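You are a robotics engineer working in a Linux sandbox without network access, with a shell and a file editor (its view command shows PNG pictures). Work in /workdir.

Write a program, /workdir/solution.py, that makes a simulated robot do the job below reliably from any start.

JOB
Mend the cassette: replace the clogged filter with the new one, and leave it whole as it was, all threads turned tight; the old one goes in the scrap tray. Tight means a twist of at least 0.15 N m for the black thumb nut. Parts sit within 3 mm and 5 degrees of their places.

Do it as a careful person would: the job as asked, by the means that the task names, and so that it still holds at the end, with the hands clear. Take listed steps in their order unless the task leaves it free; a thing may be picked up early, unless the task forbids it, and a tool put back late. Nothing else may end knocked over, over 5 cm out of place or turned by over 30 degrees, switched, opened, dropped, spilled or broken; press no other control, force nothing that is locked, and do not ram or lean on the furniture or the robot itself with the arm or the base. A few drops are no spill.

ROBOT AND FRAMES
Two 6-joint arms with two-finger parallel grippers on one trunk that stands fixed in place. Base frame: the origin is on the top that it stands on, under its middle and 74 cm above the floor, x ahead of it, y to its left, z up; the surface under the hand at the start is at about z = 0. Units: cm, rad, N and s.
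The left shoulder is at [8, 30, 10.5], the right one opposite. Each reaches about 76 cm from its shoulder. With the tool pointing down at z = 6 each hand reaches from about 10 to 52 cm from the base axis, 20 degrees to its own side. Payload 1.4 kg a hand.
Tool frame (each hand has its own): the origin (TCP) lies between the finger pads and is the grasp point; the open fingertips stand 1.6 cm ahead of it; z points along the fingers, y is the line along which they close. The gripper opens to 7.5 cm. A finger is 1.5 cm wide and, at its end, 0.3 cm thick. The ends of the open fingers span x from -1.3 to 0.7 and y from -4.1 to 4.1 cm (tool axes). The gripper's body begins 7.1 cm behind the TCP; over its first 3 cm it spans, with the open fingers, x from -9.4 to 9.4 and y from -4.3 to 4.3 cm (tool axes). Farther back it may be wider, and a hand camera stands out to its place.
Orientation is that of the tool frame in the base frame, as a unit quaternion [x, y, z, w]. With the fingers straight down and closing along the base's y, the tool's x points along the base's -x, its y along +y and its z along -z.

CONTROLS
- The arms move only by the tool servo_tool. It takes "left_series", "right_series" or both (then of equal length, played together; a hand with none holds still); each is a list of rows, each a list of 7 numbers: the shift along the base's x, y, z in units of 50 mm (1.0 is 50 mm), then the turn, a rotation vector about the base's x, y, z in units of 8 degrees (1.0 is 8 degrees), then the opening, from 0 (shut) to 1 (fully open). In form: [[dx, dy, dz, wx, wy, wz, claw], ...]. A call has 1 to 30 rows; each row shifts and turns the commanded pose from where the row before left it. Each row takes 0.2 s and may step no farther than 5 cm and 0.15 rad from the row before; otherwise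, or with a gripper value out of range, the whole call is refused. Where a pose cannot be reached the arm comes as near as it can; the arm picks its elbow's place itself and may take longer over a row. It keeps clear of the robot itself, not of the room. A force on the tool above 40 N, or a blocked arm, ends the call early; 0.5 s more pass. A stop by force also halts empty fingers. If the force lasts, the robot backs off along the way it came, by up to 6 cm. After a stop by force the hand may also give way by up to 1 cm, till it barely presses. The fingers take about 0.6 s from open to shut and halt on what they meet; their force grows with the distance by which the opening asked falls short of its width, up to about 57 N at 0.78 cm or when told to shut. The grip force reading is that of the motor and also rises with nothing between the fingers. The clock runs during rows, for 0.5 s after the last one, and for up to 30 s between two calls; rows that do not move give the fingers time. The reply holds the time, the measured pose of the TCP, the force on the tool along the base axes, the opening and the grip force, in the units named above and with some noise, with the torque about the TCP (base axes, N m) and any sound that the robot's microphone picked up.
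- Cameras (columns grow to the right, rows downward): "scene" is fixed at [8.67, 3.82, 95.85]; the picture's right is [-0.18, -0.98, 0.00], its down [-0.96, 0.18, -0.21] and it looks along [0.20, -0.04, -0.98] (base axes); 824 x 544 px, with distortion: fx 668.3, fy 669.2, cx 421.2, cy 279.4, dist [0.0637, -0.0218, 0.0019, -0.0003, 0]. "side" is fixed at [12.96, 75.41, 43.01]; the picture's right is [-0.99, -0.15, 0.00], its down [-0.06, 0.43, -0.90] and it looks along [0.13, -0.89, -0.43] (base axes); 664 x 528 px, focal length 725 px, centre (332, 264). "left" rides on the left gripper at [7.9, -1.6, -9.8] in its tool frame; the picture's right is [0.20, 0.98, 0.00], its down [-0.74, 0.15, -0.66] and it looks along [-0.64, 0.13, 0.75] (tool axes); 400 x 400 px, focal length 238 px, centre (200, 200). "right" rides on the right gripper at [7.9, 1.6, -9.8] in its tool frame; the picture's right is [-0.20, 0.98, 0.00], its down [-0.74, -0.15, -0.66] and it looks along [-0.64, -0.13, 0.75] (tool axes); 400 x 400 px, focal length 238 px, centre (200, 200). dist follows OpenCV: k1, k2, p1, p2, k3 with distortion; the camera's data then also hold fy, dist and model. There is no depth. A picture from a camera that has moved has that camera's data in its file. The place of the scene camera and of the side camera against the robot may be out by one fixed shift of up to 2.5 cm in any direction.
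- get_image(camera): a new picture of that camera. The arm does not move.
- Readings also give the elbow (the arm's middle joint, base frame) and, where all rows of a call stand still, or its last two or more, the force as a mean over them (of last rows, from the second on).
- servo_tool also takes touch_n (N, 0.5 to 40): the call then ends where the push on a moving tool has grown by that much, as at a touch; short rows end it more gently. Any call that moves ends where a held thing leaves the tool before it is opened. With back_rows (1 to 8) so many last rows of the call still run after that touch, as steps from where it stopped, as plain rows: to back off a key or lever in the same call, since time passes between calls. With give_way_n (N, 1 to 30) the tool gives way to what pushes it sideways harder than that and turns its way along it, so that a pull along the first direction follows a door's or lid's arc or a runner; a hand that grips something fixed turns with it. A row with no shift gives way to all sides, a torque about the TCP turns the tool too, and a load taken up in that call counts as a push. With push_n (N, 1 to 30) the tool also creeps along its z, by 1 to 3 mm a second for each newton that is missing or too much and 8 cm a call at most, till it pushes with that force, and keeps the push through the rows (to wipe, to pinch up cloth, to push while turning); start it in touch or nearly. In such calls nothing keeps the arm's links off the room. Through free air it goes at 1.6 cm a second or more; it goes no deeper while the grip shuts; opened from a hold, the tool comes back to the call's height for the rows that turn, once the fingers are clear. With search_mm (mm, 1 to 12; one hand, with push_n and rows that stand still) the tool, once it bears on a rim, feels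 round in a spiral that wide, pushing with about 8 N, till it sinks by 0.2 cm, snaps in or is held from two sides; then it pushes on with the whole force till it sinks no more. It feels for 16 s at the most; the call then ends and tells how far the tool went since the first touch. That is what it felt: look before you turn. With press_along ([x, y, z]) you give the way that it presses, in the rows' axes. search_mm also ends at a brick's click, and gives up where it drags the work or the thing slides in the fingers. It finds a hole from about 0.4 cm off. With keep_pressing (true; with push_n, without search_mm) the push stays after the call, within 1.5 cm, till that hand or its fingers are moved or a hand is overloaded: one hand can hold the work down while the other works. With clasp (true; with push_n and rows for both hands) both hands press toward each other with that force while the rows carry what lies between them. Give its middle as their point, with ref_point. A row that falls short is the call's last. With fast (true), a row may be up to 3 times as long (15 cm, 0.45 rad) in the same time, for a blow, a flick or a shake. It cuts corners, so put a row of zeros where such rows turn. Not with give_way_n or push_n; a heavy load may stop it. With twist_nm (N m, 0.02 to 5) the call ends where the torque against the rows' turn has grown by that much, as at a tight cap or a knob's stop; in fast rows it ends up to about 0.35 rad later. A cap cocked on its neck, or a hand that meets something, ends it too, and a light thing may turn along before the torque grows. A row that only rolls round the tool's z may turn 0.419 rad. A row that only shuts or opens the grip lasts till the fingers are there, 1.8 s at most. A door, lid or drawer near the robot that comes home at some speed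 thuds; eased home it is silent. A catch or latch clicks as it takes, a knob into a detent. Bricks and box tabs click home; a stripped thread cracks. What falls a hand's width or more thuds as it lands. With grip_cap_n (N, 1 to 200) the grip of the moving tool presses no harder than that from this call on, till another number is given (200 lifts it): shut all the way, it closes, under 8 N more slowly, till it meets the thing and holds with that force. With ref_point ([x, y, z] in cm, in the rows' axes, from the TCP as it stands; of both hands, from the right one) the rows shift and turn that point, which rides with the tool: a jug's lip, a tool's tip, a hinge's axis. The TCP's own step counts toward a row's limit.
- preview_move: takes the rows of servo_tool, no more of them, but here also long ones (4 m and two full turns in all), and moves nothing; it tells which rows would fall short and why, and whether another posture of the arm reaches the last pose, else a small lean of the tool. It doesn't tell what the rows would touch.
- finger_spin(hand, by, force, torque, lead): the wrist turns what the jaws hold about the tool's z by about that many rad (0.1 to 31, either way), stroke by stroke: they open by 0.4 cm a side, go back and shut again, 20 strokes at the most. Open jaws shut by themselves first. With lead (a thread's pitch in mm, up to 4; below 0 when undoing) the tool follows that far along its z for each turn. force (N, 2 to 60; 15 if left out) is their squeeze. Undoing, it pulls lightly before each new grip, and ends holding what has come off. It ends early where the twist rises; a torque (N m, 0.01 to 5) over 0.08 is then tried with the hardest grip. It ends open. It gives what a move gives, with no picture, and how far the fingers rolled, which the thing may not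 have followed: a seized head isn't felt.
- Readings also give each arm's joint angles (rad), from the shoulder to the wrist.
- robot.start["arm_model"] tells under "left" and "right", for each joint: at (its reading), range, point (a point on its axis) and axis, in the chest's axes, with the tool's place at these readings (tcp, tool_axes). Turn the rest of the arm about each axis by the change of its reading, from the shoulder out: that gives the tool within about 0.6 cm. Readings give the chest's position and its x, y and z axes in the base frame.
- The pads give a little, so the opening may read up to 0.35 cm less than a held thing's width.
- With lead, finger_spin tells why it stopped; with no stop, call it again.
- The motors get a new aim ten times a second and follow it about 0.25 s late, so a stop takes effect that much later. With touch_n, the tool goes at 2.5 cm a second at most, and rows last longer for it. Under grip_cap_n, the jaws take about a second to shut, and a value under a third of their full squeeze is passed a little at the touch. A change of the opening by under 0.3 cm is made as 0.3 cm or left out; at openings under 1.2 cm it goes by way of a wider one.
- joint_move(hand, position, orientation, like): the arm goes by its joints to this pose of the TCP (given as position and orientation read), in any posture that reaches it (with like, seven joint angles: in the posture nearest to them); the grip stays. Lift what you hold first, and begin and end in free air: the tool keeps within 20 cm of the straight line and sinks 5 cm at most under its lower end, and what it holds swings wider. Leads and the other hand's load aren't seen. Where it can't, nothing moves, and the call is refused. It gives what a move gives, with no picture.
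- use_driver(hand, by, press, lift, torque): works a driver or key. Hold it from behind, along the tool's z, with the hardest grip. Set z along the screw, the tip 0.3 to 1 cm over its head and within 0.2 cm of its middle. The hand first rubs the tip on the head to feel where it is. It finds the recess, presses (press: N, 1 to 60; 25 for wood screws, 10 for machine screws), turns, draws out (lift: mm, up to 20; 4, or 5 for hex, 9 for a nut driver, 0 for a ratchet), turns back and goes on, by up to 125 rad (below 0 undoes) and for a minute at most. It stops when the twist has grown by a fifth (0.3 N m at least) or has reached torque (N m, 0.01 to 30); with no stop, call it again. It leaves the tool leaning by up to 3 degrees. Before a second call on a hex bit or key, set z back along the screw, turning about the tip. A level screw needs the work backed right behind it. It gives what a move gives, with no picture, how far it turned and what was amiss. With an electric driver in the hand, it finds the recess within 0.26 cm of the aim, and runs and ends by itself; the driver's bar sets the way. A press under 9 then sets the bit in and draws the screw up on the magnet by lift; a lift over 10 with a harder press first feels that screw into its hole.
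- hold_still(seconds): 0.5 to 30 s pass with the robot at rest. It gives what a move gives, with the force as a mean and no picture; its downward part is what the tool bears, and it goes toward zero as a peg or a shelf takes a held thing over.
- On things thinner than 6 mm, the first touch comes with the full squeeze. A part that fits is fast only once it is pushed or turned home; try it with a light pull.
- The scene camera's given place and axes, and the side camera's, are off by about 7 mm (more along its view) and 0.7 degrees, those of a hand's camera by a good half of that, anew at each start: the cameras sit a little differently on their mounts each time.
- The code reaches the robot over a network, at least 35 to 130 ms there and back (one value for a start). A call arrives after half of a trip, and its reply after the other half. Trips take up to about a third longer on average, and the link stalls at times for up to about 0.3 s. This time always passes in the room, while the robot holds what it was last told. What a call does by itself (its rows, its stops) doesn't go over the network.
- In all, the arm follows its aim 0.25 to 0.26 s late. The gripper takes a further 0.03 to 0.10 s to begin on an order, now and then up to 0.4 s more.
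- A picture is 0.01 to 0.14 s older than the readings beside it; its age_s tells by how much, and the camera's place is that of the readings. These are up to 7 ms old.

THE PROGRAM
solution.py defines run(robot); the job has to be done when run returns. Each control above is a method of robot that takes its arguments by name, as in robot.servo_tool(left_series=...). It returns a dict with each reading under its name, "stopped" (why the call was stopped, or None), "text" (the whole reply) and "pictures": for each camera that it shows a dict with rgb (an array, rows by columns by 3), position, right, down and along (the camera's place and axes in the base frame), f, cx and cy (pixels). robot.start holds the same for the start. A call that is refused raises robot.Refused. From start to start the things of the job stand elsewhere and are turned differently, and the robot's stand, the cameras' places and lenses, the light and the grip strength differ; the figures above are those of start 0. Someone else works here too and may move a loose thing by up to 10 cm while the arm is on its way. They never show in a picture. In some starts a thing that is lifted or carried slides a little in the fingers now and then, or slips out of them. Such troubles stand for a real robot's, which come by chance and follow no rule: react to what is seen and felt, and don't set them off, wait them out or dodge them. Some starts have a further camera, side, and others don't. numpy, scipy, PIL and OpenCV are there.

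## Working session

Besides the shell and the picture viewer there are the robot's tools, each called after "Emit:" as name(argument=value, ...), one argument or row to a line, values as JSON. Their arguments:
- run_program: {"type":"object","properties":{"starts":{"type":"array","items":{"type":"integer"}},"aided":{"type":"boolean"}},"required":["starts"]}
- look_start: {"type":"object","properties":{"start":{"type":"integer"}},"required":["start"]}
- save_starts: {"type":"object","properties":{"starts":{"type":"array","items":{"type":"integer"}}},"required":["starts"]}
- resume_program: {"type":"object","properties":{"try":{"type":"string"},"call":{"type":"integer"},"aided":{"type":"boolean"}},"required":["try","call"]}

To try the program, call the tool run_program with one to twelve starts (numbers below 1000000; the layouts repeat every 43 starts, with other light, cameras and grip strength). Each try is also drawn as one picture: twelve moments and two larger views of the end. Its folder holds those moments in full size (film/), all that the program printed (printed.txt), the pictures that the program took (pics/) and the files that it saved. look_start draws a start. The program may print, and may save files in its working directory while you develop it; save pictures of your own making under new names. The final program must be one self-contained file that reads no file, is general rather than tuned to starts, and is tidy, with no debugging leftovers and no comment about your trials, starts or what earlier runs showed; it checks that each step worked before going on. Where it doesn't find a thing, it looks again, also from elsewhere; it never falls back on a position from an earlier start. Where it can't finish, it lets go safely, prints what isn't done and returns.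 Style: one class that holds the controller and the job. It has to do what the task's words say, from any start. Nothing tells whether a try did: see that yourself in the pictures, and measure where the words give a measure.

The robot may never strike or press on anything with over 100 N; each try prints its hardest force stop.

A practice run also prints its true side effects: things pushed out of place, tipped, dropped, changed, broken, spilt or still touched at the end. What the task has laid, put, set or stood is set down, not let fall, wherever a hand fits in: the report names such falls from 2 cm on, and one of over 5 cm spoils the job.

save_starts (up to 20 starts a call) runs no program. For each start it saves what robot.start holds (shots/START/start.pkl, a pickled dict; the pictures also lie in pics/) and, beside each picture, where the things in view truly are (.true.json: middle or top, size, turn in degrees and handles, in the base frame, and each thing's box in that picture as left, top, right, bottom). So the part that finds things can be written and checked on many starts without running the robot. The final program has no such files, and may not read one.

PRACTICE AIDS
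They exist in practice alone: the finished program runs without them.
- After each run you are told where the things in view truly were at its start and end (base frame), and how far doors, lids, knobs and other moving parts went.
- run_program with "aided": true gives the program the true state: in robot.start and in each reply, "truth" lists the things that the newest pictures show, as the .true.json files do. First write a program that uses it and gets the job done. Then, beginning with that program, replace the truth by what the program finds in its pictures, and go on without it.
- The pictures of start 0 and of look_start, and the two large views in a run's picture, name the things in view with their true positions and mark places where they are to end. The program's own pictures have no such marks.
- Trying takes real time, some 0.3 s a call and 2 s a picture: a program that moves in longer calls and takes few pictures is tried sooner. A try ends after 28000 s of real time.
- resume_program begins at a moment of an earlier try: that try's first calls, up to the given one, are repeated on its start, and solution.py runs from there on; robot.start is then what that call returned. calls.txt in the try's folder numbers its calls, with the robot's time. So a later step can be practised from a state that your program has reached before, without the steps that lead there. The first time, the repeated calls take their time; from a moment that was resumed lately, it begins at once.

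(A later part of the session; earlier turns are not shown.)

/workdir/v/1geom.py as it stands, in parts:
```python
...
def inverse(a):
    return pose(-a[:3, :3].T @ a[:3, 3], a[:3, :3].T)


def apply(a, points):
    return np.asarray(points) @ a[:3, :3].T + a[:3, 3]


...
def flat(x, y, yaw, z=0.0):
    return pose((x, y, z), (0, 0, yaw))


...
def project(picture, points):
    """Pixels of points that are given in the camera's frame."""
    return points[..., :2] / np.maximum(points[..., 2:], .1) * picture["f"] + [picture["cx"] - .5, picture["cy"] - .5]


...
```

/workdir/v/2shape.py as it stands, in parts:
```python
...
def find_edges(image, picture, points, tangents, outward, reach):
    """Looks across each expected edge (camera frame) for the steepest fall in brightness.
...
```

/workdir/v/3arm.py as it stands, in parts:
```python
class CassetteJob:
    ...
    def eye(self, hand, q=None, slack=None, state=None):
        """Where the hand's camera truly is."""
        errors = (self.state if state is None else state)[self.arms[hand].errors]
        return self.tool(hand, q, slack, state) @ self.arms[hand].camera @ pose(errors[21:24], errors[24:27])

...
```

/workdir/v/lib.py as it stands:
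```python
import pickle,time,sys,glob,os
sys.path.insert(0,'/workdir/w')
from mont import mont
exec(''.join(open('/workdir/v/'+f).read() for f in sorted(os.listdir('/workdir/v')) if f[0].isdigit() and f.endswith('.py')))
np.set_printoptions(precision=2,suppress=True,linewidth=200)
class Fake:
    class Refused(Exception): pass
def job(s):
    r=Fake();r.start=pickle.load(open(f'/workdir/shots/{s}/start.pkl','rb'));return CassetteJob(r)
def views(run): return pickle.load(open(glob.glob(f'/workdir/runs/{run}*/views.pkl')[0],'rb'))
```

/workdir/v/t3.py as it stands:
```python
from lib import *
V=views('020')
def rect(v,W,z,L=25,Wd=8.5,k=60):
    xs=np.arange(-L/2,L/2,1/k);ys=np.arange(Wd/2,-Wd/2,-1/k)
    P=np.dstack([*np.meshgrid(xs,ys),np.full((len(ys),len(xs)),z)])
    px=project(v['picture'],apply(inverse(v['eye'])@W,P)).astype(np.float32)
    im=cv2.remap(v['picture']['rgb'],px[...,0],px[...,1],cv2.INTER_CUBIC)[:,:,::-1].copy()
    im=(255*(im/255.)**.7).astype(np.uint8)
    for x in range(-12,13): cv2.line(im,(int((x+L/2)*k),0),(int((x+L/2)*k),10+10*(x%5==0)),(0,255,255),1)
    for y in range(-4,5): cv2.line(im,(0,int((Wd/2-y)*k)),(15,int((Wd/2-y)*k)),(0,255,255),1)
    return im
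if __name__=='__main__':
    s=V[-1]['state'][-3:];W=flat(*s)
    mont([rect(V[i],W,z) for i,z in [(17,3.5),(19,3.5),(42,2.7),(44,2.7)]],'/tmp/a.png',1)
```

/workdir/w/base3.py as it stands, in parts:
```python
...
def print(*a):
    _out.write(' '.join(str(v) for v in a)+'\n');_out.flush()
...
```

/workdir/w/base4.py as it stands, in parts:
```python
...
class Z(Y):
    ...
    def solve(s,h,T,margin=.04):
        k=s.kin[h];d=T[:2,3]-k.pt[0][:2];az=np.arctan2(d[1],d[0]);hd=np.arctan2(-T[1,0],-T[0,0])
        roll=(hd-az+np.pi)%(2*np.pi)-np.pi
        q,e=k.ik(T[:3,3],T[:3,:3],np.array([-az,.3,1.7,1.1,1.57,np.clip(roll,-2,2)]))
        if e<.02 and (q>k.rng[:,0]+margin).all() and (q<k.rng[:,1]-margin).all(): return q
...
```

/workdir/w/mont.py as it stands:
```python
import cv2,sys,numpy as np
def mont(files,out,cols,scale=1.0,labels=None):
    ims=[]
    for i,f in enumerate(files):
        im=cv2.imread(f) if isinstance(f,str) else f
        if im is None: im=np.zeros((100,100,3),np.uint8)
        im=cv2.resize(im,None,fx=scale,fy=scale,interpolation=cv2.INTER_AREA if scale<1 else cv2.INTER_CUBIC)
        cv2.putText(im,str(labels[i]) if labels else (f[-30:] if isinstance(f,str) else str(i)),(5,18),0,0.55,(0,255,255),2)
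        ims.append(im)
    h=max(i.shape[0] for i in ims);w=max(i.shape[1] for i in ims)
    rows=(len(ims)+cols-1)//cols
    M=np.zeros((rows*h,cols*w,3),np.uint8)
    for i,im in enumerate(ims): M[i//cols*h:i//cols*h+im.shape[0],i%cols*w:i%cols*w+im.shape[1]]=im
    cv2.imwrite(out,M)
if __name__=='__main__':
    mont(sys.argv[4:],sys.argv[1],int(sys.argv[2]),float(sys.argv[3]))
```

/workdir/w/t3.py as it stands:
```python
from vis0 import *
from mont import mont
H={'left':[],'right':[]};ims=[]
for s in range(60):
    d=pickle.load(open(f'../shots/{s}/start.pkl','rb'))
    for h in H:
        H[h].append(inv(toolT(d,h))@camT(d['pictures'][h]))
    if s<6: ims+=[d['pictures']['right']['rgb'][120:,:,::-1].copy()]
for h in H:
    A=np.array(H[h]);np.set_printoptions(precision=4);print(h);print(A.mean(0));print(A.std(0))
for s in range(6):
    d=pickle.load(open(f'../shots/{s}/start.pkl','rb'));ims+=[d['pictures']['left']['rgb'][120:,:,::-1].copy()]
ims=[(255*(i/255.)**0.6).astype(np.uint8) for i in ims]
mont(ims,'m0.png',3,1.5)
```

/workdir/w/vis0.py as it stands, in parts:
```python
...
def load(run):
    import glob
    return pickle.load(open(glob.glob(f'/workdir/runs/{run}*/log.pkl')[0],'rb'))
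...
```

View /tmp/a.png

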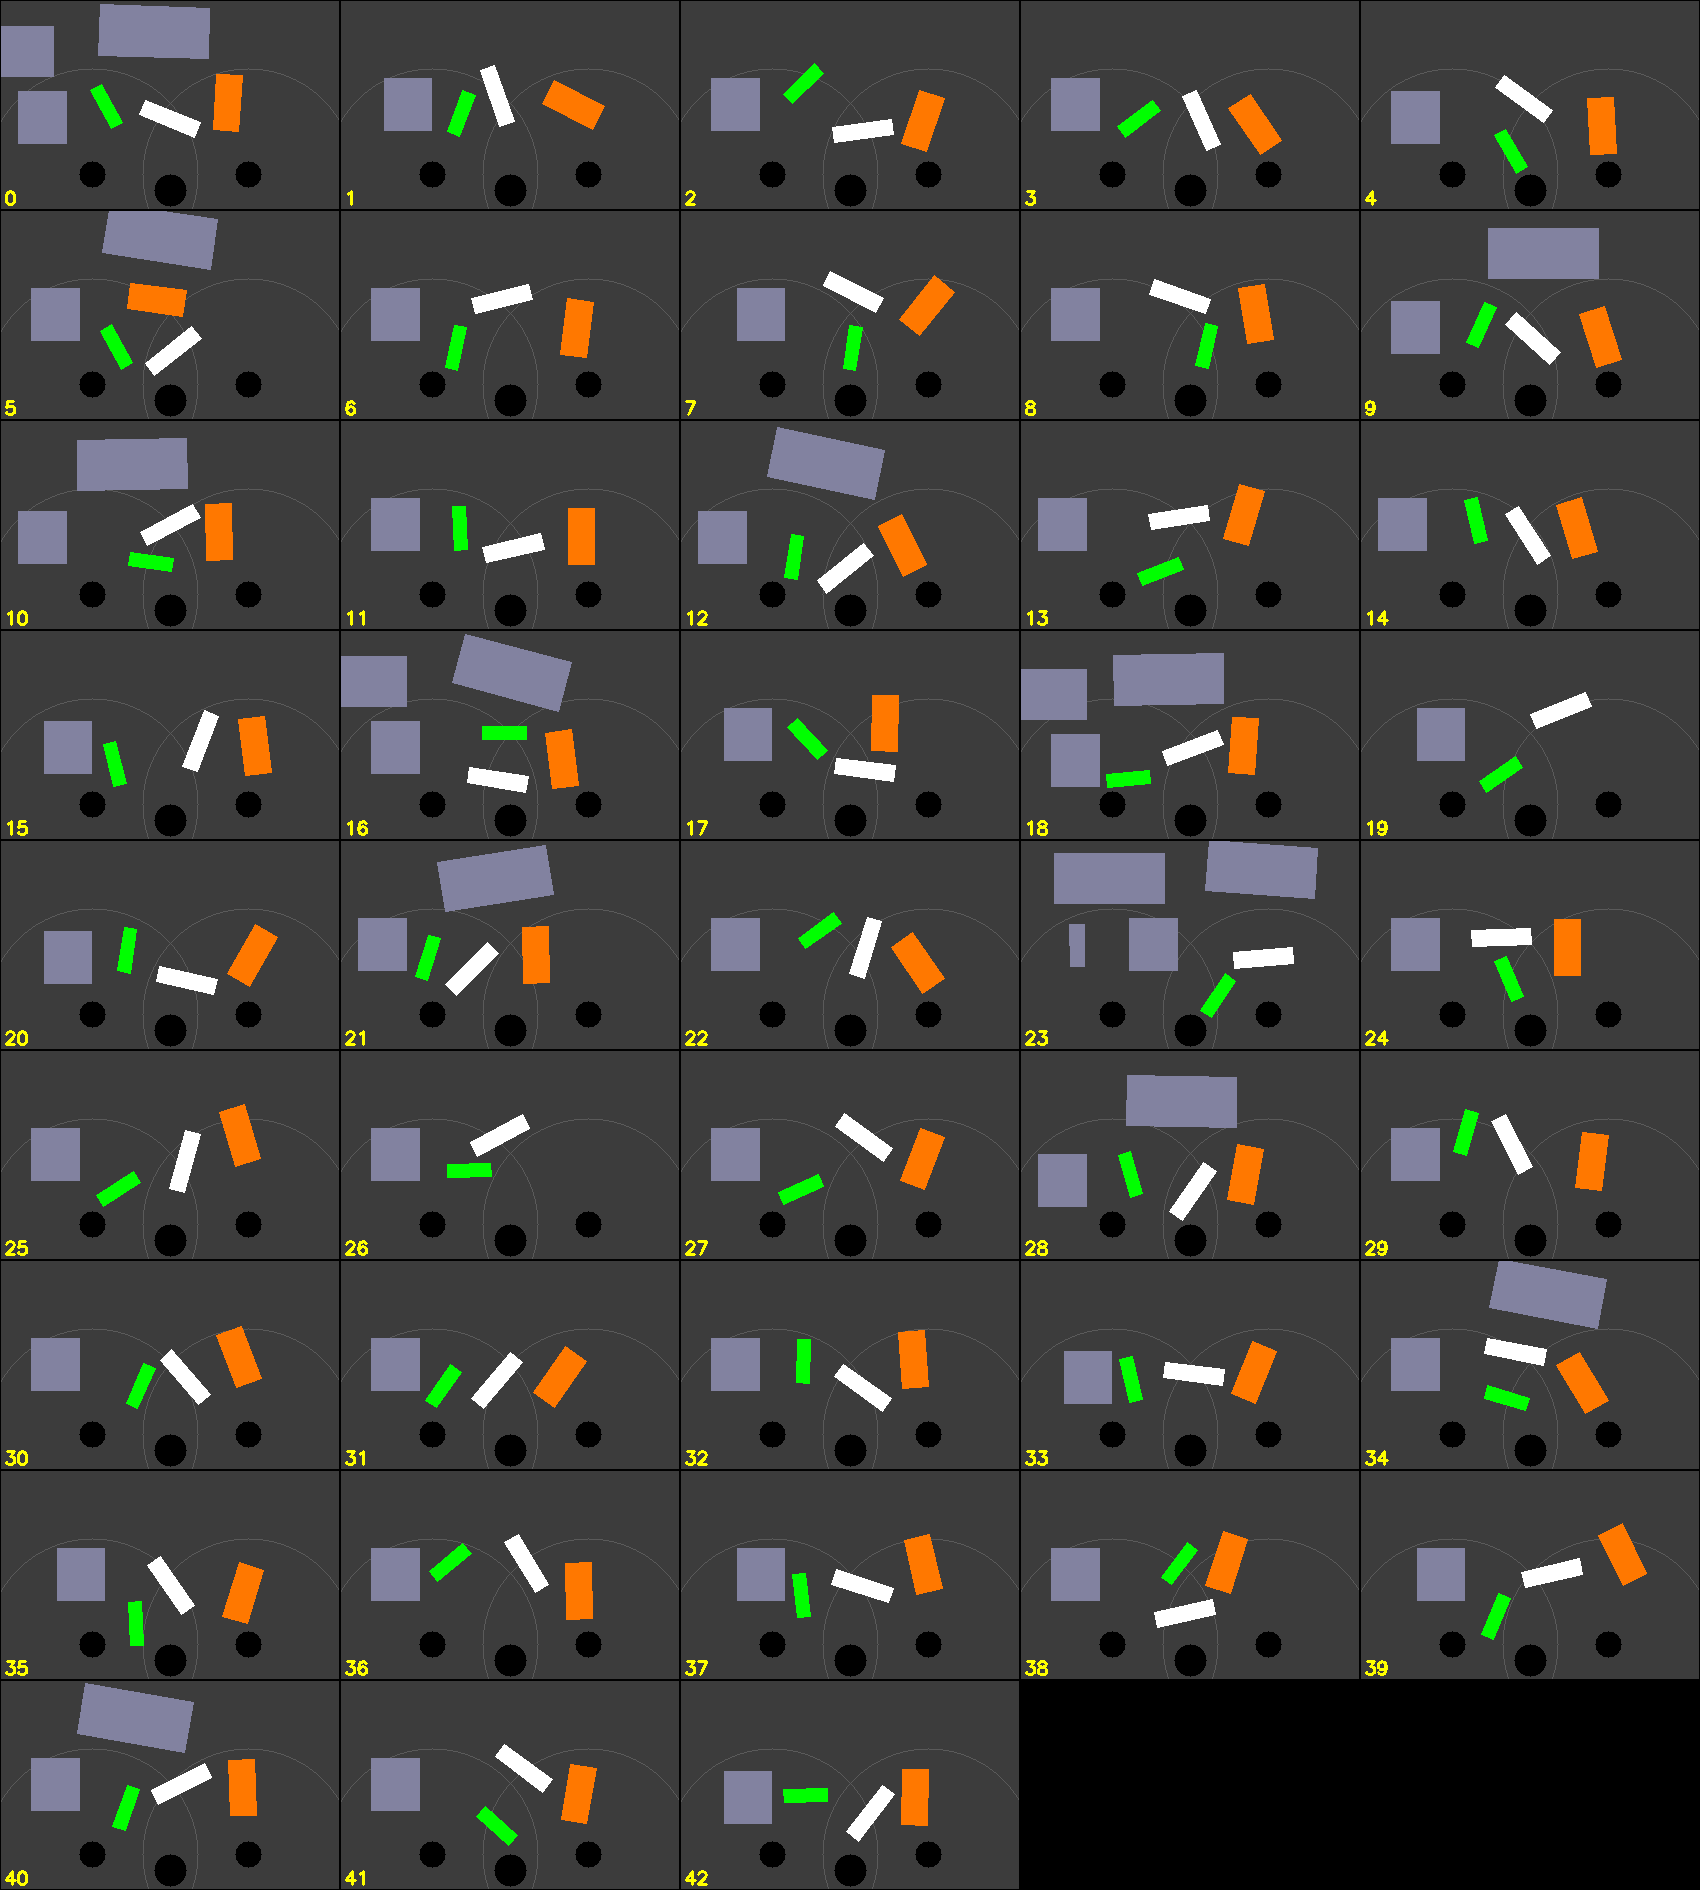

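```bash
cd /workdir/v; cat > t4.py <<'E'
from lib import *
from t3 import rect
V=views('020')
s=V[-1]['state'][-3:];W=flat(*s)
def zoom(v,W,P,r=3.2,k=300):
    c=project(v['picture'],apply(inverse(v['eye'])@W,np.array(P,float)));d=apply(inverse(v['eye'])@W,np.array(P,float))[2]
    h=r*v['picture']['f']/d
    M=np.array([[k/h,0,k-c[0]*k/h],[0,k/h,k-c[1]*k/h]])
    im=cv2.warpAffine(v['picture']['rgb'],M,(2*k,2*k),flags=cv2.INTER_CUBIC)[:,:,::-1]
    return (255*(im/255.)**.75).astype(np.uint8).copy()
if __name__=='__main__':
    mont([zoom(V[i],W,P,k=250) for i,P in [(44,(-9,0,2.7)),(30,(-9,0,2.7)),(34,(9,0,2.7)),(39,(9,0,2.7)),(42,(-9,0,2.7)),(45,(-9,0,2.7)),(4,(-10,0,4.3)),(6,(-10,0,4.3)),(8,(10,0,4.3))]],'/tmp/a.png',3)
E
python3 t4.py
```

```text
left
[[ 0.2026 -0.7385 -0.6431  7.862 ]
 [ 0.9793  0.1531  0.1327 -1.6344]
 [ 0.0004 -0.6566  0.7542 -9.7729]
 [ 0.      0.      0.      1.    ]]
[[0.0011 0.0008 0.0009 0.0691]
 [0.0002 0.001  0.0011 0.0665]
 [0.001  0.0009 0.0007 0.0276]
 [0.     0.     0.     0.    ]]
right
[[-0.2026 -0.7386 -0.643   7.8679]
 [ 0.9793 -0.153  -0.1329  1.6203]
 [-0.0002 -0.6566  0.7542 -9.7586]
 [ 0.      0.      0.      1.    ]]
[[0.0012 0.0009 0.001  0.0997]
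 [0.0003 0.0011 0.0012 0.0895]
 [0.0011 0.001  0.0008 0.0281]
 [0.     0.     0.     0.    ]]Traceback (most recent call last):
  File "/workdir/v/t4.py", line 2, in <module>
    from t3 import rect
ImportError: cannot import name 'rect' from 't3' (/workdir/w/t3.py)
```

View /tmp/a.png

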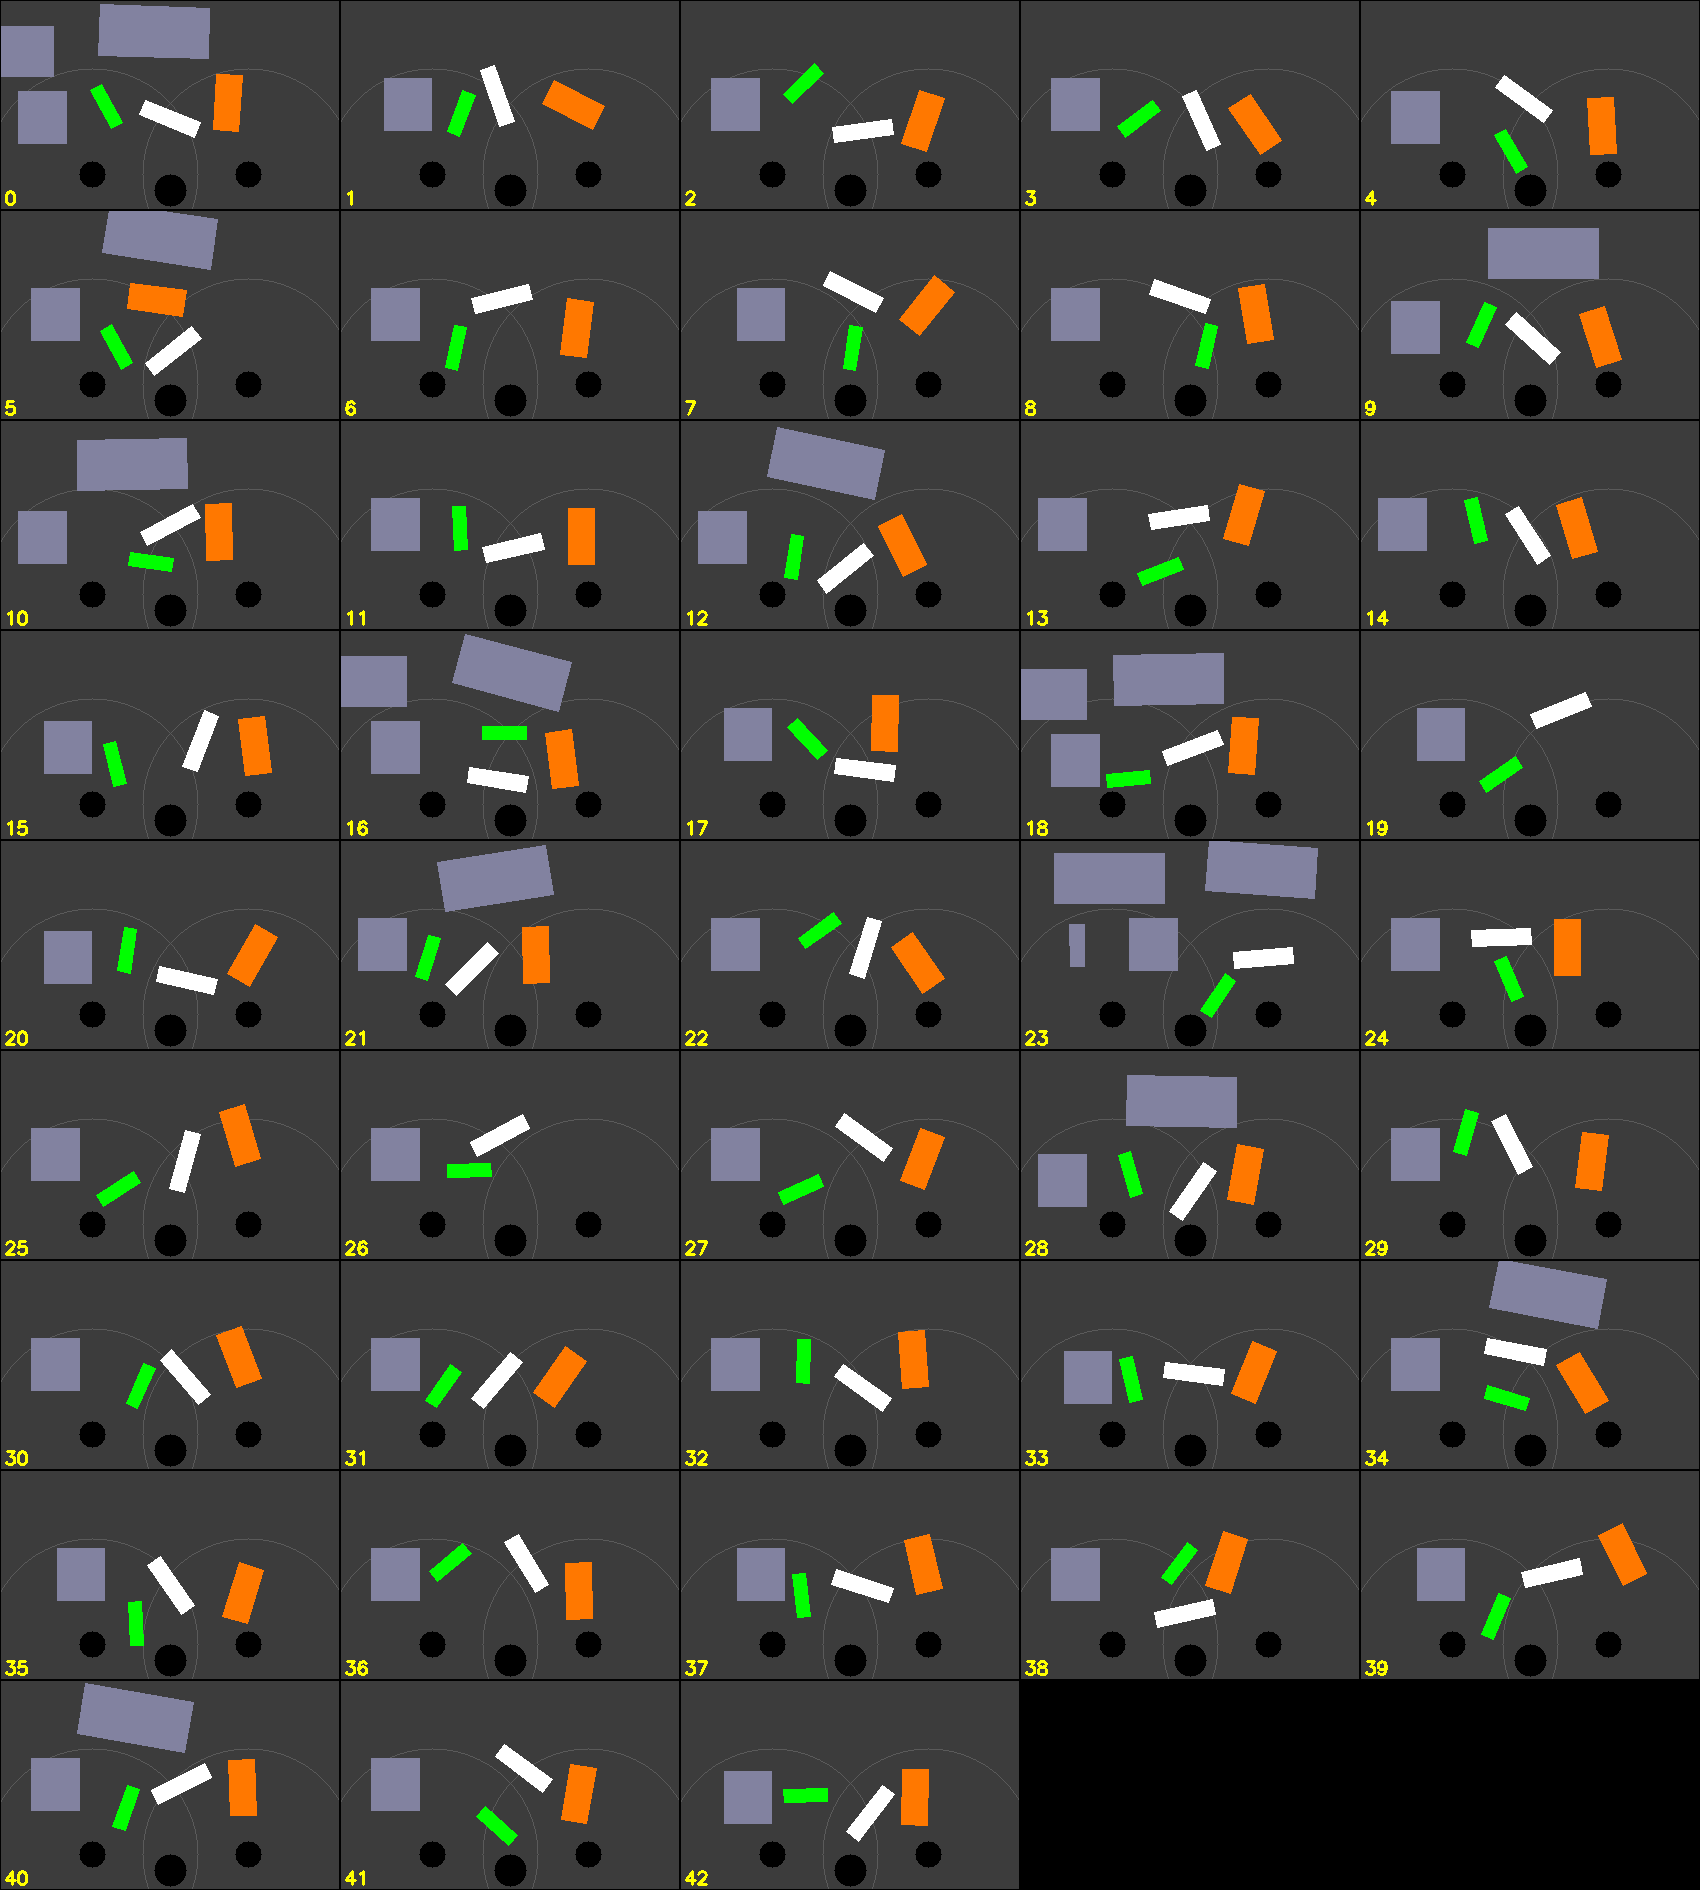

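```bash
cd /workdir/v; sed -i "s#sys.path.insert(0,'/workdir/w')#sys.path.append('/workdir/w')#" lib.py; python3 t4.py && echo ok
```

```text
ok
```

View /tmp/a.png

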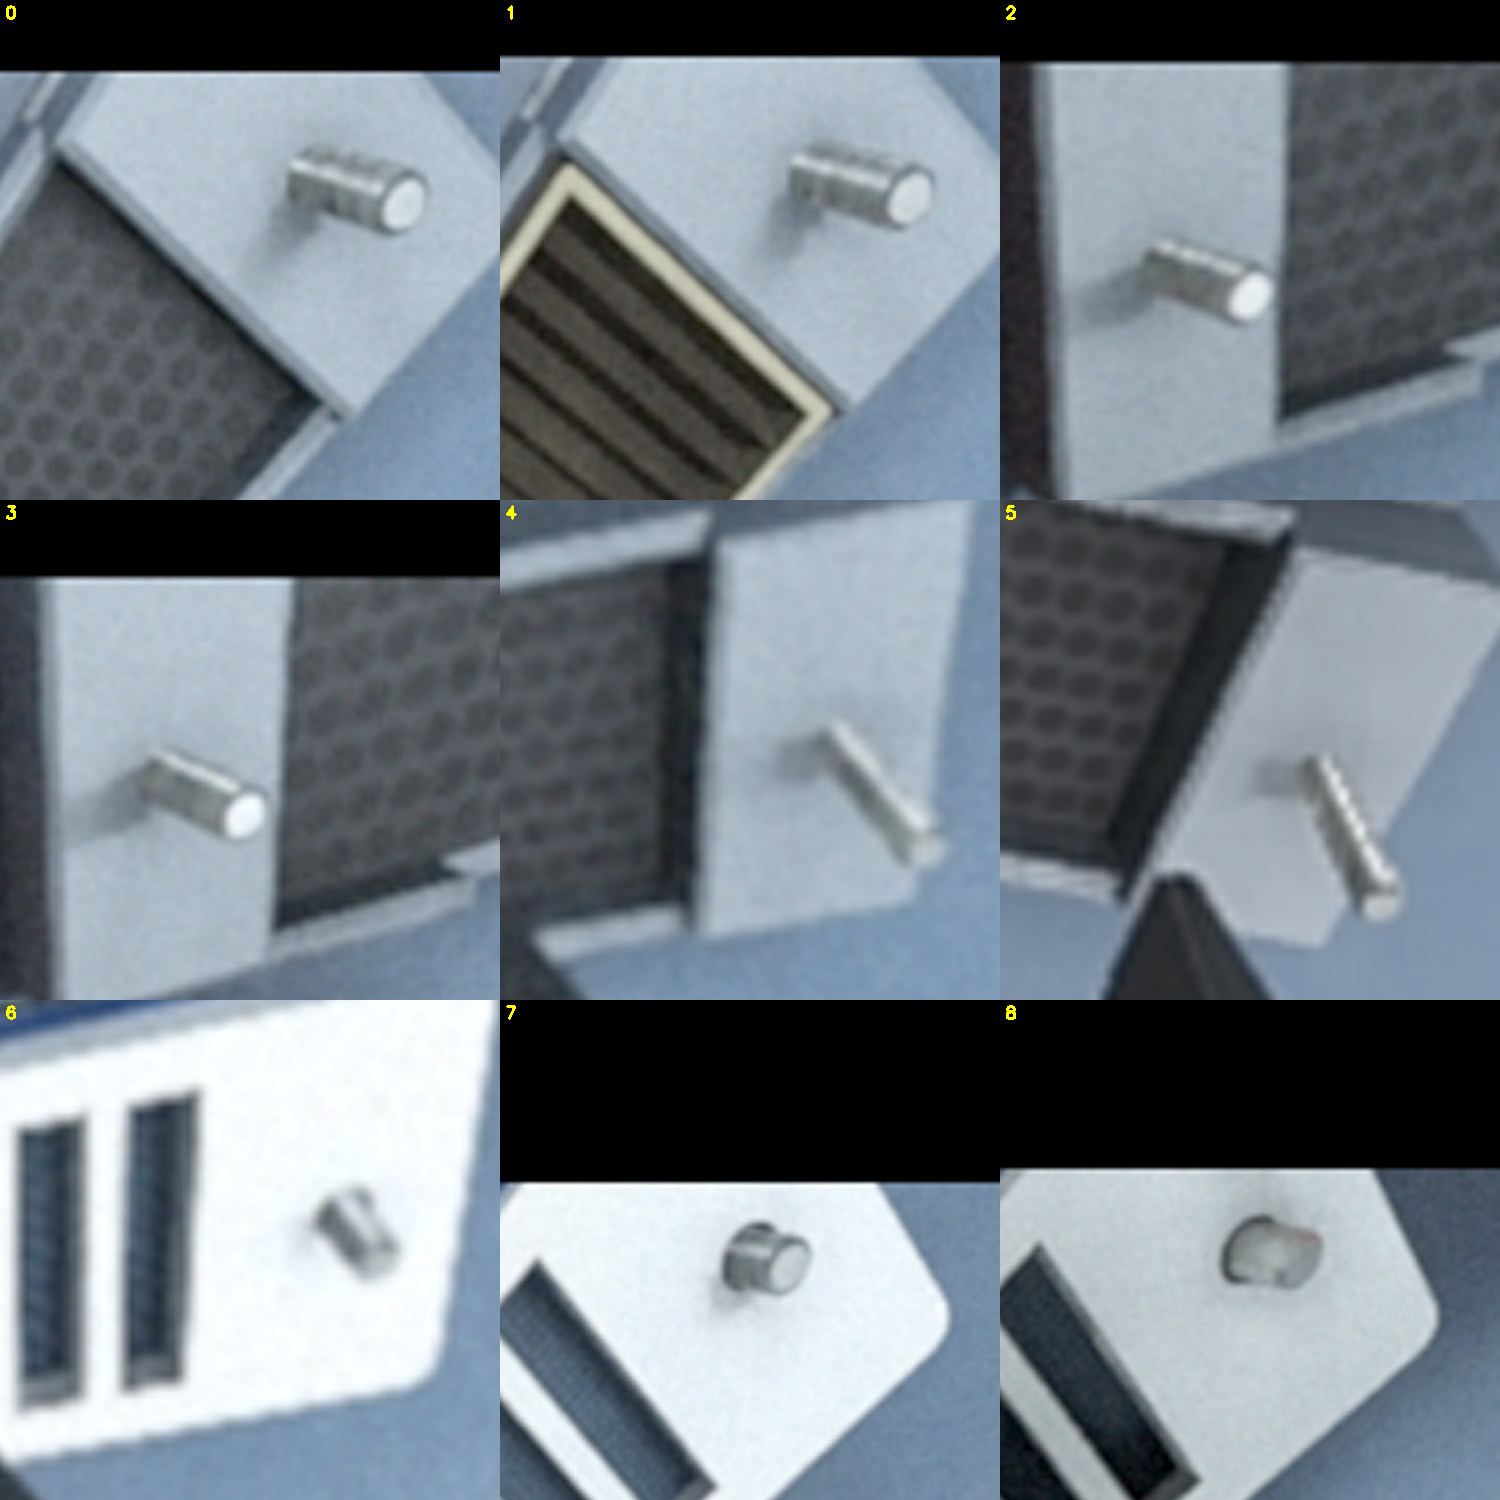

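```bash
cd /workdir/v; cat > t5.py <<'E'
from lib import *
V=views('020')
s=V[-1]['state'][-3:];W=flat(*s)
def tri(ids,W,axis,c,z,span,sign,chan,fixz=False):
    # line at coordinate c on 'axis' (0: x const, 1: y const); sign=+1: dark toward +axis
    for it,reach in enumerate((2.5,2,1.5)):
        A=[];b=[]
        for i in ids:
            v=V[i];P=np.zeros((len(span),3));P[:,axis]=c;P[:,1-axis]=span;P[:,2]=z
            C=inverse(v['eye'])@W;t=np.zeros(3);t[1-axis]=1;n=np.zeros(3);n[axis]=sign
            pc=apply(C,P);px,nm,off,st=find_edges(chan(v['picture']['rgb'].astype(np.float32)),v['picture'],pc,np.tile(C[:3,:3]@t,(len(P),1)),np.tile(C[:3,:3]@n,(len(P),1)),reach)
            cell=np.clip(np.rint(px),0,399).astype(int);ok=~v['hidden'][cell[:,1],cell[:,0]]&(st>6)
            if ok.sum()<2: continue
            e=np.eye(3)
            J=[((project(v['picture'],pc+.01*C[:3,k])-px)*nm).sum(1)[ok].mean()/.01 for k in(axis,2)]
            A.append(J);b.append(np.median(off[ok]))
        if not A: return 'none'
        A=np.array(A);b=np.array(b);d=np.linalg.solve(A.T@A+np.diag([1,1e6 if fixz else 1]),A.T@b);c+=d[0];z+=d[1]
    return '%.2f z %.2f n %d res %s'%(c,z,len(b),(b-A@d).round(1))
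R=lambda im:im[...,0]
E=[42,43,44,45,46,34,39];ys=np.linspace(-2,2,9)
for sx in(-1,1):
    print('block inner',tri(E,W,0,8.45*sx,2.7,ys,-sx,R),'| fix',tri(E,W,0,8.45*sx,2.7,ys,-sx,R,1))
    print('block outer',tri(E,W,0,11.35*sx,2.7,ys,sx,R),'| fix',tri(E,W,0,11.35*sx,2.7,ys,sx,R,1))
for sy in(-1,1):
    for sx in(-1,1):
        print('block side',tri(E,W,1,2.8*sy,2.7,sx*np.linspace(8.8,11,6),sy,R,1))
        print('wall in',tri(E,W,1,2.6*sy,2.3,sx*np.linspace(5.8,8,6),-sy,R))
        print('wall out',tri(E,W,1,3.0*sy,2.3,sx*np.linspace(5.8,8,6),sy,R))
    print('low in',tri(E,W,1,2.6*sy,1.2,np.linspace(-4.5,4.5,12),-sy,R))
    print('low out',tri(E,W,1,3.0*sy,1.2,np.linspace(-4.5,4.5,12),sy,R))
O=[28,29,30,31,25,26,27]
for s_ in(-1,1):
    print('old x in',tri(O,W,0,8.15*s_,2.7,ys,-s_,R,1),' out',tri(O,W,0,8.4*s_,2.7,ys,s_,R,1))
    print('old y in',tri(O,W,1,2.25*s_,2.7,np.linspace(-7,7,20),-s_,R,1),' out',tri(O,W,1,2.5*s_,2.7,np.linspace(-7,7,20),s_,R,1))
BG=lambda im:im[...,2]-im[...,1];S=[17,18,19,20,14,15,16]
for s_ in(-1,1):
    print('scr x in',tri(S,W,0,8.4*s_,3.5,ys,-s_,BG,1),' bar',tri(S,W,0,.2*s_,3.5,ys,s_,BG,1),' out',tri(S,W,0,11.4*s_,3.5,ys,s_,BG,1))
    print('scr y in',tri(S,W,1,2.25*s_,3.5,np.linspace(-7,7,20),-s_,BG,1),' out',tri(S,W,1,2.8*s_,3.5,np.linspace(-7,7,20),s_,BG,1))
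E
python3 t5.py
```

```text
block inner -8.36 z 2.77 n 5 res [-0.4 -0.3 -0.4  0.3  0.7] | fix -8.37 z 2.70 n 5 res [-0.6 -0.6 -0.2  0.1  0.7]
block outer -11.28 z 2.72 n 5 res [ 0.6  0.7  0.7 -0.1 -1.4] | fix -11.29 z 2.70 n 5 res [ 0.6  0.8  0.6 -0.1 -1.3]
block inner 8.52 z 2.46 n 5 res [ 0.5 -0.4 -0.  -0.1 -0. ] | fix 8.54 z 2.70 n 5 res [ 1.5  1.1  1.  -1.1 -1.2]
block outer 11.34 z 2.64 n 4 res [-0.  0. -0.  0.] | fix 11.34 z 2.70 n 4 res [-0.3 -0.3  0.2  0.2]
block side -2.78 z 2.70 n 4 res [ 0.4 -0.8 -0.1  0.3]
wall in -2.50 z 1.99 n 5 res [ 0.   0.3 -0.5  0.3  0.1]
wall out -2.97 z 2.07 n 5 res [ 0.  -0.4  0.6 -0.5 -0.1]
block side -2.85 z 2.70 n 3 res [ 0.4 -0.3  0. ]
wall in -2.60 z 2.17 n 2 res [-0.2  0.2]
wall out -3.04 z 2.17 n 4 res [ 0.3 -0.  -0.3  0.1]
low in -2.55 z 0.92 n 5 res [ 0.1  0.2 -0.3  0.3 -0.2]
low out -2.96 z 0.85 n 5 res [ 0.1 -0.2  0.4 -0.4  0.1]
block side 2.72 z 2.70 n 4 res [ 0.3  0.1 -0.3  0. ]
wall in 2.56 z 2.06 n 5 res [-0.  -0.2  0.4 -0.4 -0. ]
wall out 2.88 z 2.27 n 5 res [ 0.1  0.1 -0.2  0.3 -0.2]
block side 2.65 z 2.70 n 5 res [ 0.9  0.5  0.9 -1.5  0.1]
wall in 2.50 z 2.09 n 7 res [-0.2 -1.2 -0.2 -0.5 -0.2  2.   0.2]
wall out 2.94 z 2.12 n 6 res [ 0.6  1.3  0.6  0.2 -2.  -0.5]
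low in 2.49 z 1.04 n 7 res [-0.2 -1.3  0.1 -0.5 -0.2  1.8  0. ]
low out 2.92 z 1.00 n 7 res [ 0.3  1.5  0.2  0.4  0.1 -2.  -0.1]
old x in -8.16 z 2.70 n 5 res [ 0.1 -0.4  0.3 -0.1 -0.3]  out -8.41 z 2.70 n 5 res [ 0.   0.7 -0.8  0.7  0.8]
old y in -2.29 z 2.70 n 7 res [-0.2 -0.  -0.7  0.4  0.6  0.5 -0.2]  out -2.55 z 2.70 n 7 res [ 0.5 -0.2  0.4 -0.6  0.3 -0.3  0.2]
old x in 8.12 z 2.70 n 6 res [ 0.1  0.  -1.4  0.3  1.2  0.9]  out 8.32 z 2.70 n 6 res [ 0.4  0.5  1.   0.2 -1.5 -0.8]
old y in 2.23 z 2.70 n 7 res [ 0.5  0.3  0.5 -0.8  0.2 -0.2 -0. ]  out 2.48 z 2.70 n 7 res [ 0.  -0.1 -0.5  0.5  0.9  0.6 -0.6]
scr x in -8.48 z 3.50 n 5 res [ 0.1 -1.   0.7 -0.  -1. ]  bar -0.36 z 3.50 n 7 res [-0.6  0.2 -0.8 -0.9  0.3  1.   1. ]  out -11.49 z 3.50 n 6 res [ 0.1  1.  -0.9  0.3  0.8  1.3]
scr y in -2.27 z 3.50 n 7 res [-0.1  1.  -0.6  0.2  0.3 -0.4 -0.3]  out -2.87 z 3.50 n 7 res [ 1.7 -1.4  0.6 -1.2  0.1  1.8 -0.6]
scr x in 8.24 z 3.50 n 6 res [-0.   0.  -1.5  0.4  1.4  0.9]  bar 0.08 z 3.50 n 7 res [ 0.8 -0.5  0.7  0.6  0.  -0.8 -0.9]  out 11.23 z 3.50 n 3 res [ 1.3  0.4 -0.6]
scr y in 2.29 z 3.50 n 7 res [ 0.2 -0.6  0.7 -0.2  0.2  0.   0. ]  out 2.85 z 3.50 n 7 res [-0.   0.8 -0.5  0.   0.5 -0.2 -0.3]
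```

```bash
cd /workdir/v; python3 - <<'E'
import pickle,numpy as np
np.set_printoptions(precision=2,suppress=True,linewidth=200)
C=pickle.load(open('/workdir/runs/020_start0/calls.pkl','rb'))
for i in range(82,90):
    n,k,o=C[i]
    r=np.array(k.get('right_series',[[0]*7]))
    print(i,n,len(r),r[:,:3].sum(0)*5,r[:,3:6].sum(0)*8,r[-1,6],np.array(o['right_position']),np.array(o['right_contact_force']),o['right_finger_gap'],[x for x in o if not x.startswith(('left','right','chest'))])
E
grep -h -i "meet\|short" /workdir/runs/01[6-9]*/dbg.txt /workdir/runs/01[6-9]*/printed.txt /workdir/runs/01[6-9]*/calls.txt| cut -c1-420 | head -12; cat x3.py x4.py | cut -c1-260
```

```text
82 servo_tool 1 [-0.65 -0.12 -0.29] [0.56 0.98 0.32] 0.0 [15.63 -7.21  3.45] [2.  5.  0.2] 5.55 ['stopped', 'time_s']
83 servo_tool 1 [-0.1  -0.66 -0.7 ] [-2.83  0.55  0.22] 0.0 [15.51 -7.57  3.13] [1.2 4.  2.3] 5.55 ['stopped', 'time_s']
step t 101.50 [31.39  8.49  6.22] tilt [ 1.74 -1.75] head -82.7 F [ 3.7 -2.9  2.7] T [-0.15  0.    0.81] gap 2.40 55.30  left hand out of reach, approached as far as the arm can: row 1 (row 1: the arm would meet the other arm; short by 0.6 cm and 0.035 rad)
{'stopped': None, 'text': 'left hand would fall short: row 1 (row 1: joint 6 at its end (1 is at the shoulder); short by 0.3 cm and 2.094 rad; another posture of the arm reaches the last pose)', 'left hand would fall short': 'row 1 (row 1: joint 6 at its end (1 is at the shoulder); short by 0.3 cm and 2.094 rad; another posture of the arm reaches the last pose)', 'pictures': {}}
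{'stopped': None, 'text': 'left hand would fall short: row 1 (row 1: the arm would meet the other arm; short by 0.1 cm and 0.454 rad; no clear posture reaches the last pose from here; it does with the tool turned by [0.035, -0.262, 0.0] rad about the base axes)', 'left hand would fall short': 'row 1 (row 1: the arm would meet the other arm; short by 0.1 cm and 0.454 rad; no clear posture reaches the last pose from he
RESUME=('016','grip')
def servo(x,h,T,n=4):
    for i in range(n):
        x.move(h,T);e=difference(T,x.tool(h))*D6;dbg('     servo',e,np.degrees(x.arms[h].lag))
def exp(x):
    g=x.things['grille'];h='left';o='right'
    p=apply(x.place_of(g),(-10,0,0));b=apply(x.place_of(g),(10,0,0))
    hd=yaw_of(x.place_of(g))+np.pi/2
    x.arms[o].opening=.6
    x.move(o,down(*b[:2],9,hd));servo(x,o,down(*b[:2],9,hd));glook(x,o);b=apply(x.place_of(g),(10,0,0))
    x.move(o,down(*b[:2],6.15,hd),step=.7);servo(x,o,down(*b[:2],6.15,hd));glook(x,o)
    x.send(o,[x.arms[o].q]*2,[0,0],grip_cap_n=25);x.show(o,'hold');x.mark('held')
    x.send(h,[x.arms[h].q]*2,[0,0],grip_cap_n=200)
    hd=yaw_of(-x.tool(h))
    for i in range(17):
        x.send(h,arc(x,h,p,6.15,6.15,hd,-.17,.057));hd-=.17;x.show(h,'step')
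        if i%2: x.photograph(h);x.tr('nut')
RESUME=('018','held')
import re
def rowsof(x,h,Ts):
    C=x.chain(h,x.arms[h].q)[0];R=[]
    for T in Ts:
        q=x.joints_for(h,T)
        if q is None or (q<x.arms[h].limits[:,0]).any() or (q>x.arms[h].limits[:,1]).any(): return None
        N=x.chain(h,q)[0];d=difference(N,C);C=N;R.append([*map(float,d[:3]/5),*map(float,np.degrees(d[3:])/8),0.0])
    return R
def exp(x):
    first=True
    for yaw,c in ((-112,(27,0)),(-45,(25,0)),(-150,(24,0)),(-15,(22,0))):
      W=flat(*c,np.radians(yaw));A=apply(W,(-10,0,0));B=apply(W,(10,0,0))
      for h,o,p,b in (('left','right',A,B),('right','left',B,A)):
        out=np.arctan2(*(b-p)[1::-1]);dbg('yaw',yaw,'turner',h,'roll towards holder %.0f'%np.degrees(x.roll_for(h,down(*p[:2],6,out))))
        for rel in (-120,-90,-60,-30,0,30,60,90,120):
            H=down(*b[:2],6.15,out+np.radians(rel))
            if x.room(o,H)<0: continue
            s=''
            for roll in np.arange(-1.9,1.91,.475):
                T=at_roll(x,h,p,6.15,roll);ra=rowsof(x,h,[T]);rb=rowsof(x,o,[H])
                if ra is None: s+='  ?  ';continue
                try: r=x.robot.preview_move(**{h+'_series':ra,o+'_series':rb})
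                except x.robot.Refused as e: s+='  R  ';continue
                if first or ('meet' in r['text'] and first is False): dbg({k:v for k,v in r.items()});first=False if first else None
                m=re.search(r'short by ([\d.]+) cm',r['text'])
                s+=(' %4s'%(m.group(1) if m else 'x') if 'meet' in r['text'] else '  .  ')
            dbg('   holder %4d'%rel,s)Traceback (most recent call last):
  File "<stdin>", line 7, in <module>
KeyError: 'right_position'
```

```bash
cd /workdir/v; python3 - <<'E'
import pickle,numpy as np
np.set_printoptions(precision=2,suppress=True,linewidth=200)
C=pickle.load(open('/workdir/runs/020_start0/calls.pkl','rb'))
for i in range(78,90):
    n,k,o=C[i]
    if 'right_position' not in o: print(i,n,list(o));continue
    r=np.array(k.get('right_series',[[0]*7]))
    print(i,n,len(r),r[:,:3].sum(0)*5,r[:,3:6].sum(0)*8,r[-1,6],np.array(o['right_position']),np.array(o['right_contact_force']),o['right_finger_gap'])
C=pickle.load(open('/workdir/runs/018_start0/calls.pkl','rb'))
print([o for n,k,o in C if o.get('stopped') or any('reach' in x for x in o)][0].keys())
E
grep -v "^{" /workdir/runs/019*/dbg.txt | cut -c1-100
```

```text
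78 servo_tool 7 [-9.96 -4.51 -0.52] [-0.28  0.16 -0.39] 0.0 [15.48 -7.34  8.92] [3.7 5.4 2. ] 5.55
79 servo_tool 3 [ 0.25 -0.32 -6.16] [-1.88  0.44  0.12] 0.0 [15.48 -7.66  3.15] [0.4 0.6 1.9] 5.55
80 servo_tool 1 [0.12 0.05 0.2 ] [-0.63 -0.01  0.14] 0.0 [15.51 -7.9   2.81] [-1.6 -3.9 -1.2] 5.55
81 servo_tool 1 [0.12 0.45 0.77] [ 1.82 -0.73 -0.94] 0.0 [15.76 -7.4   3.23] [-0.4  4.  -2.2] 5.55
82 servo_tool 1 [-0.65 -0.12 -0.29] [0.56 0.98 0.32] 0.0 [15.63 -7.21  3.45] [2.  5.  0.2] 5.55
83 servo_tool 1 [-0.1  -0.66 -0.7 ] [-2.83  0.55  0.22] 0.0 [15.51 -7.57  3.13] [1.2 4.  2.3] 5.55
84 get_image ['stopped', 'taken']
85 servo_tool 3 [ 0.23  0.35 -0.88] [ 0.85 -0.52 -0.11] 0.0 [15.5  -7.46  2.47] [-0.3 -0.9  3.9] 5.55
86 servo_tool 3 [0. 0. 0.] [0. 0. 0.] 0.95 [15.51 -7.47  2.46] [-0.6 -0.6  3.6] 7.15
87 servo_tool 3 [0.45 0.25 7.43] [ 1.04 -0.41  0.3 ] 0.95 [15.75 -7.6   8.73] [-1.6  0.5 -5.3] 7.15
88 get_image ['stopped', 'taken']
89 servo_tool 14 [-4.33 -0.24  5.59] [ -1.69   2.81 -90.7 ] 0.95 [11.53 -7.62 14.41] [-1.4 -0.2 -3.5] 7.15
dict_keys(['stopped', 'time_s', 'left_position', 'left_orientation', 'left_contact_force', 'left_wrist_torque', 'left_finger_gap', 'left_finger_force', 'left_joint angles', 'left_elbow', 'left hand out of reach, approached as far as the arm can', 'right_position', 'right_orientation', 'right_contact_force', 'right_wrist_torque', 'right_finger_gap', 'right_finger_force', 'right_joint angles', 'right_elbow', "left joints allow a turn about the tool's z of", 'chest position', 'chest axes'])
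yaw -112 turner left roll towards holder -65
   holder   60   .    .    .    .    .    .    .    .    .  
   holder   90   .    0.1  .    .    .    .    .    .    .  
   holder  120   .    0.0  0.1  .    .    .    .    .    .  
yaw -112 turner right roll towards holder 15
   holder -120   .    .    .    .    .    .    ?    ?    ?  
   holder  -90   .    .    .    .    .    .    ?    ?    ?  
   holder  -60   .    .    .    .    .    .    ?    ?    ?  
   holder  -30   .    .    .    .    .    .    ?    ?    ?  
   holder    0   .    .    .    .    .    0.0  ?    ?    ?  
yaw -45 turner left roll towards holder 15
   holder  -30   .    .    .    .    .    .    .    .    .  
   holder    0   .    .    .    .    .    .    .    .    .  
   holder   30   .    .    .    .    .    .    .    .    .  
   holder   60   .    .    .    .    .    .    .    .    .  
   holder   90   .    .    9.3  .    .    .    .    .    .  
   holder  120   .    .    9.5  9.0  8.6  5.0  .    .    .  
yaw -45 turner right roll towards holder 86
   holder -120   .    .    .    .    .    .    ?    ?    ?  
   holder  -90   .    .    .    .    .    .    ?    ?    ?  
   holder   60   .    .    .    .    .    .    ?    ?    ?  
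   holder   90   .    .    .    .    9.4  9.5  ?    ?    ?  
   holder  120   .    .    .    .    9.0  9.1  ?    ?    ?  
yaw -150 turner left roll towards holder -100
   holder   90   .    .    .    .    .    .    .    .    .  
   holder  120   .    .    .    .    .    .    .    .    .  
yaw -150 turner right roll towards holder -34
   holder -120   .    .    .    .    .    ?    ?    ?    ?  
   holder  -90   .    .    .    .    .    ?    ?    ?    ?  
   holder  -60   .    .    .    .    .    ?    ?    ?    ?  
   holder  -30   .    .    .    .    .    ?    ?    ?    ?  
   holder    0   .    .    .    .    .    ?    ?    ?    ?  
   holder   30   .    .    .    .    2.9  ?    ?    ?    ?  
yaw -15 turner left roll towards holder 55
   holder  -60   .    .   11.1  9.9  .    .    .    .    .  
   holder  -30   .    .   14.9 11.0  .    .    .    .    .  
   holder    0   .    .   15.2 14.6 10.6  .    .    .    .  
   holder   30   .    .   15.5 15.2 15.0 11.2  .    .    .  
   holder   60   .    .   15.8 15.5 15.3  .   11.2  .    .  
   holder   90  14.1 15.0 15.8 15.7 15.6 15.3 14.2 10.8  5.1
yaw -15 turner right roll towards holder 112
   holder -120   .    .    .    .    .    5.0  ?    ?    ?  
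   holder    0   .    .    .    .    .   14.1  ?    ?    ?  
   holder   30   .    .    .    .    .   15.1  ?    ?    ?  
   holder   60  11.1 14.8 15.2 15.6 15.4 15.9  ?    ?    ?  
   holder   90   9.9 11.0 14.9 15.1 15.1 15.7  ?    ?    ?  
   holder  120   .    .   10.9 14.4 15.4 14.9  ?    ?    ?  
```

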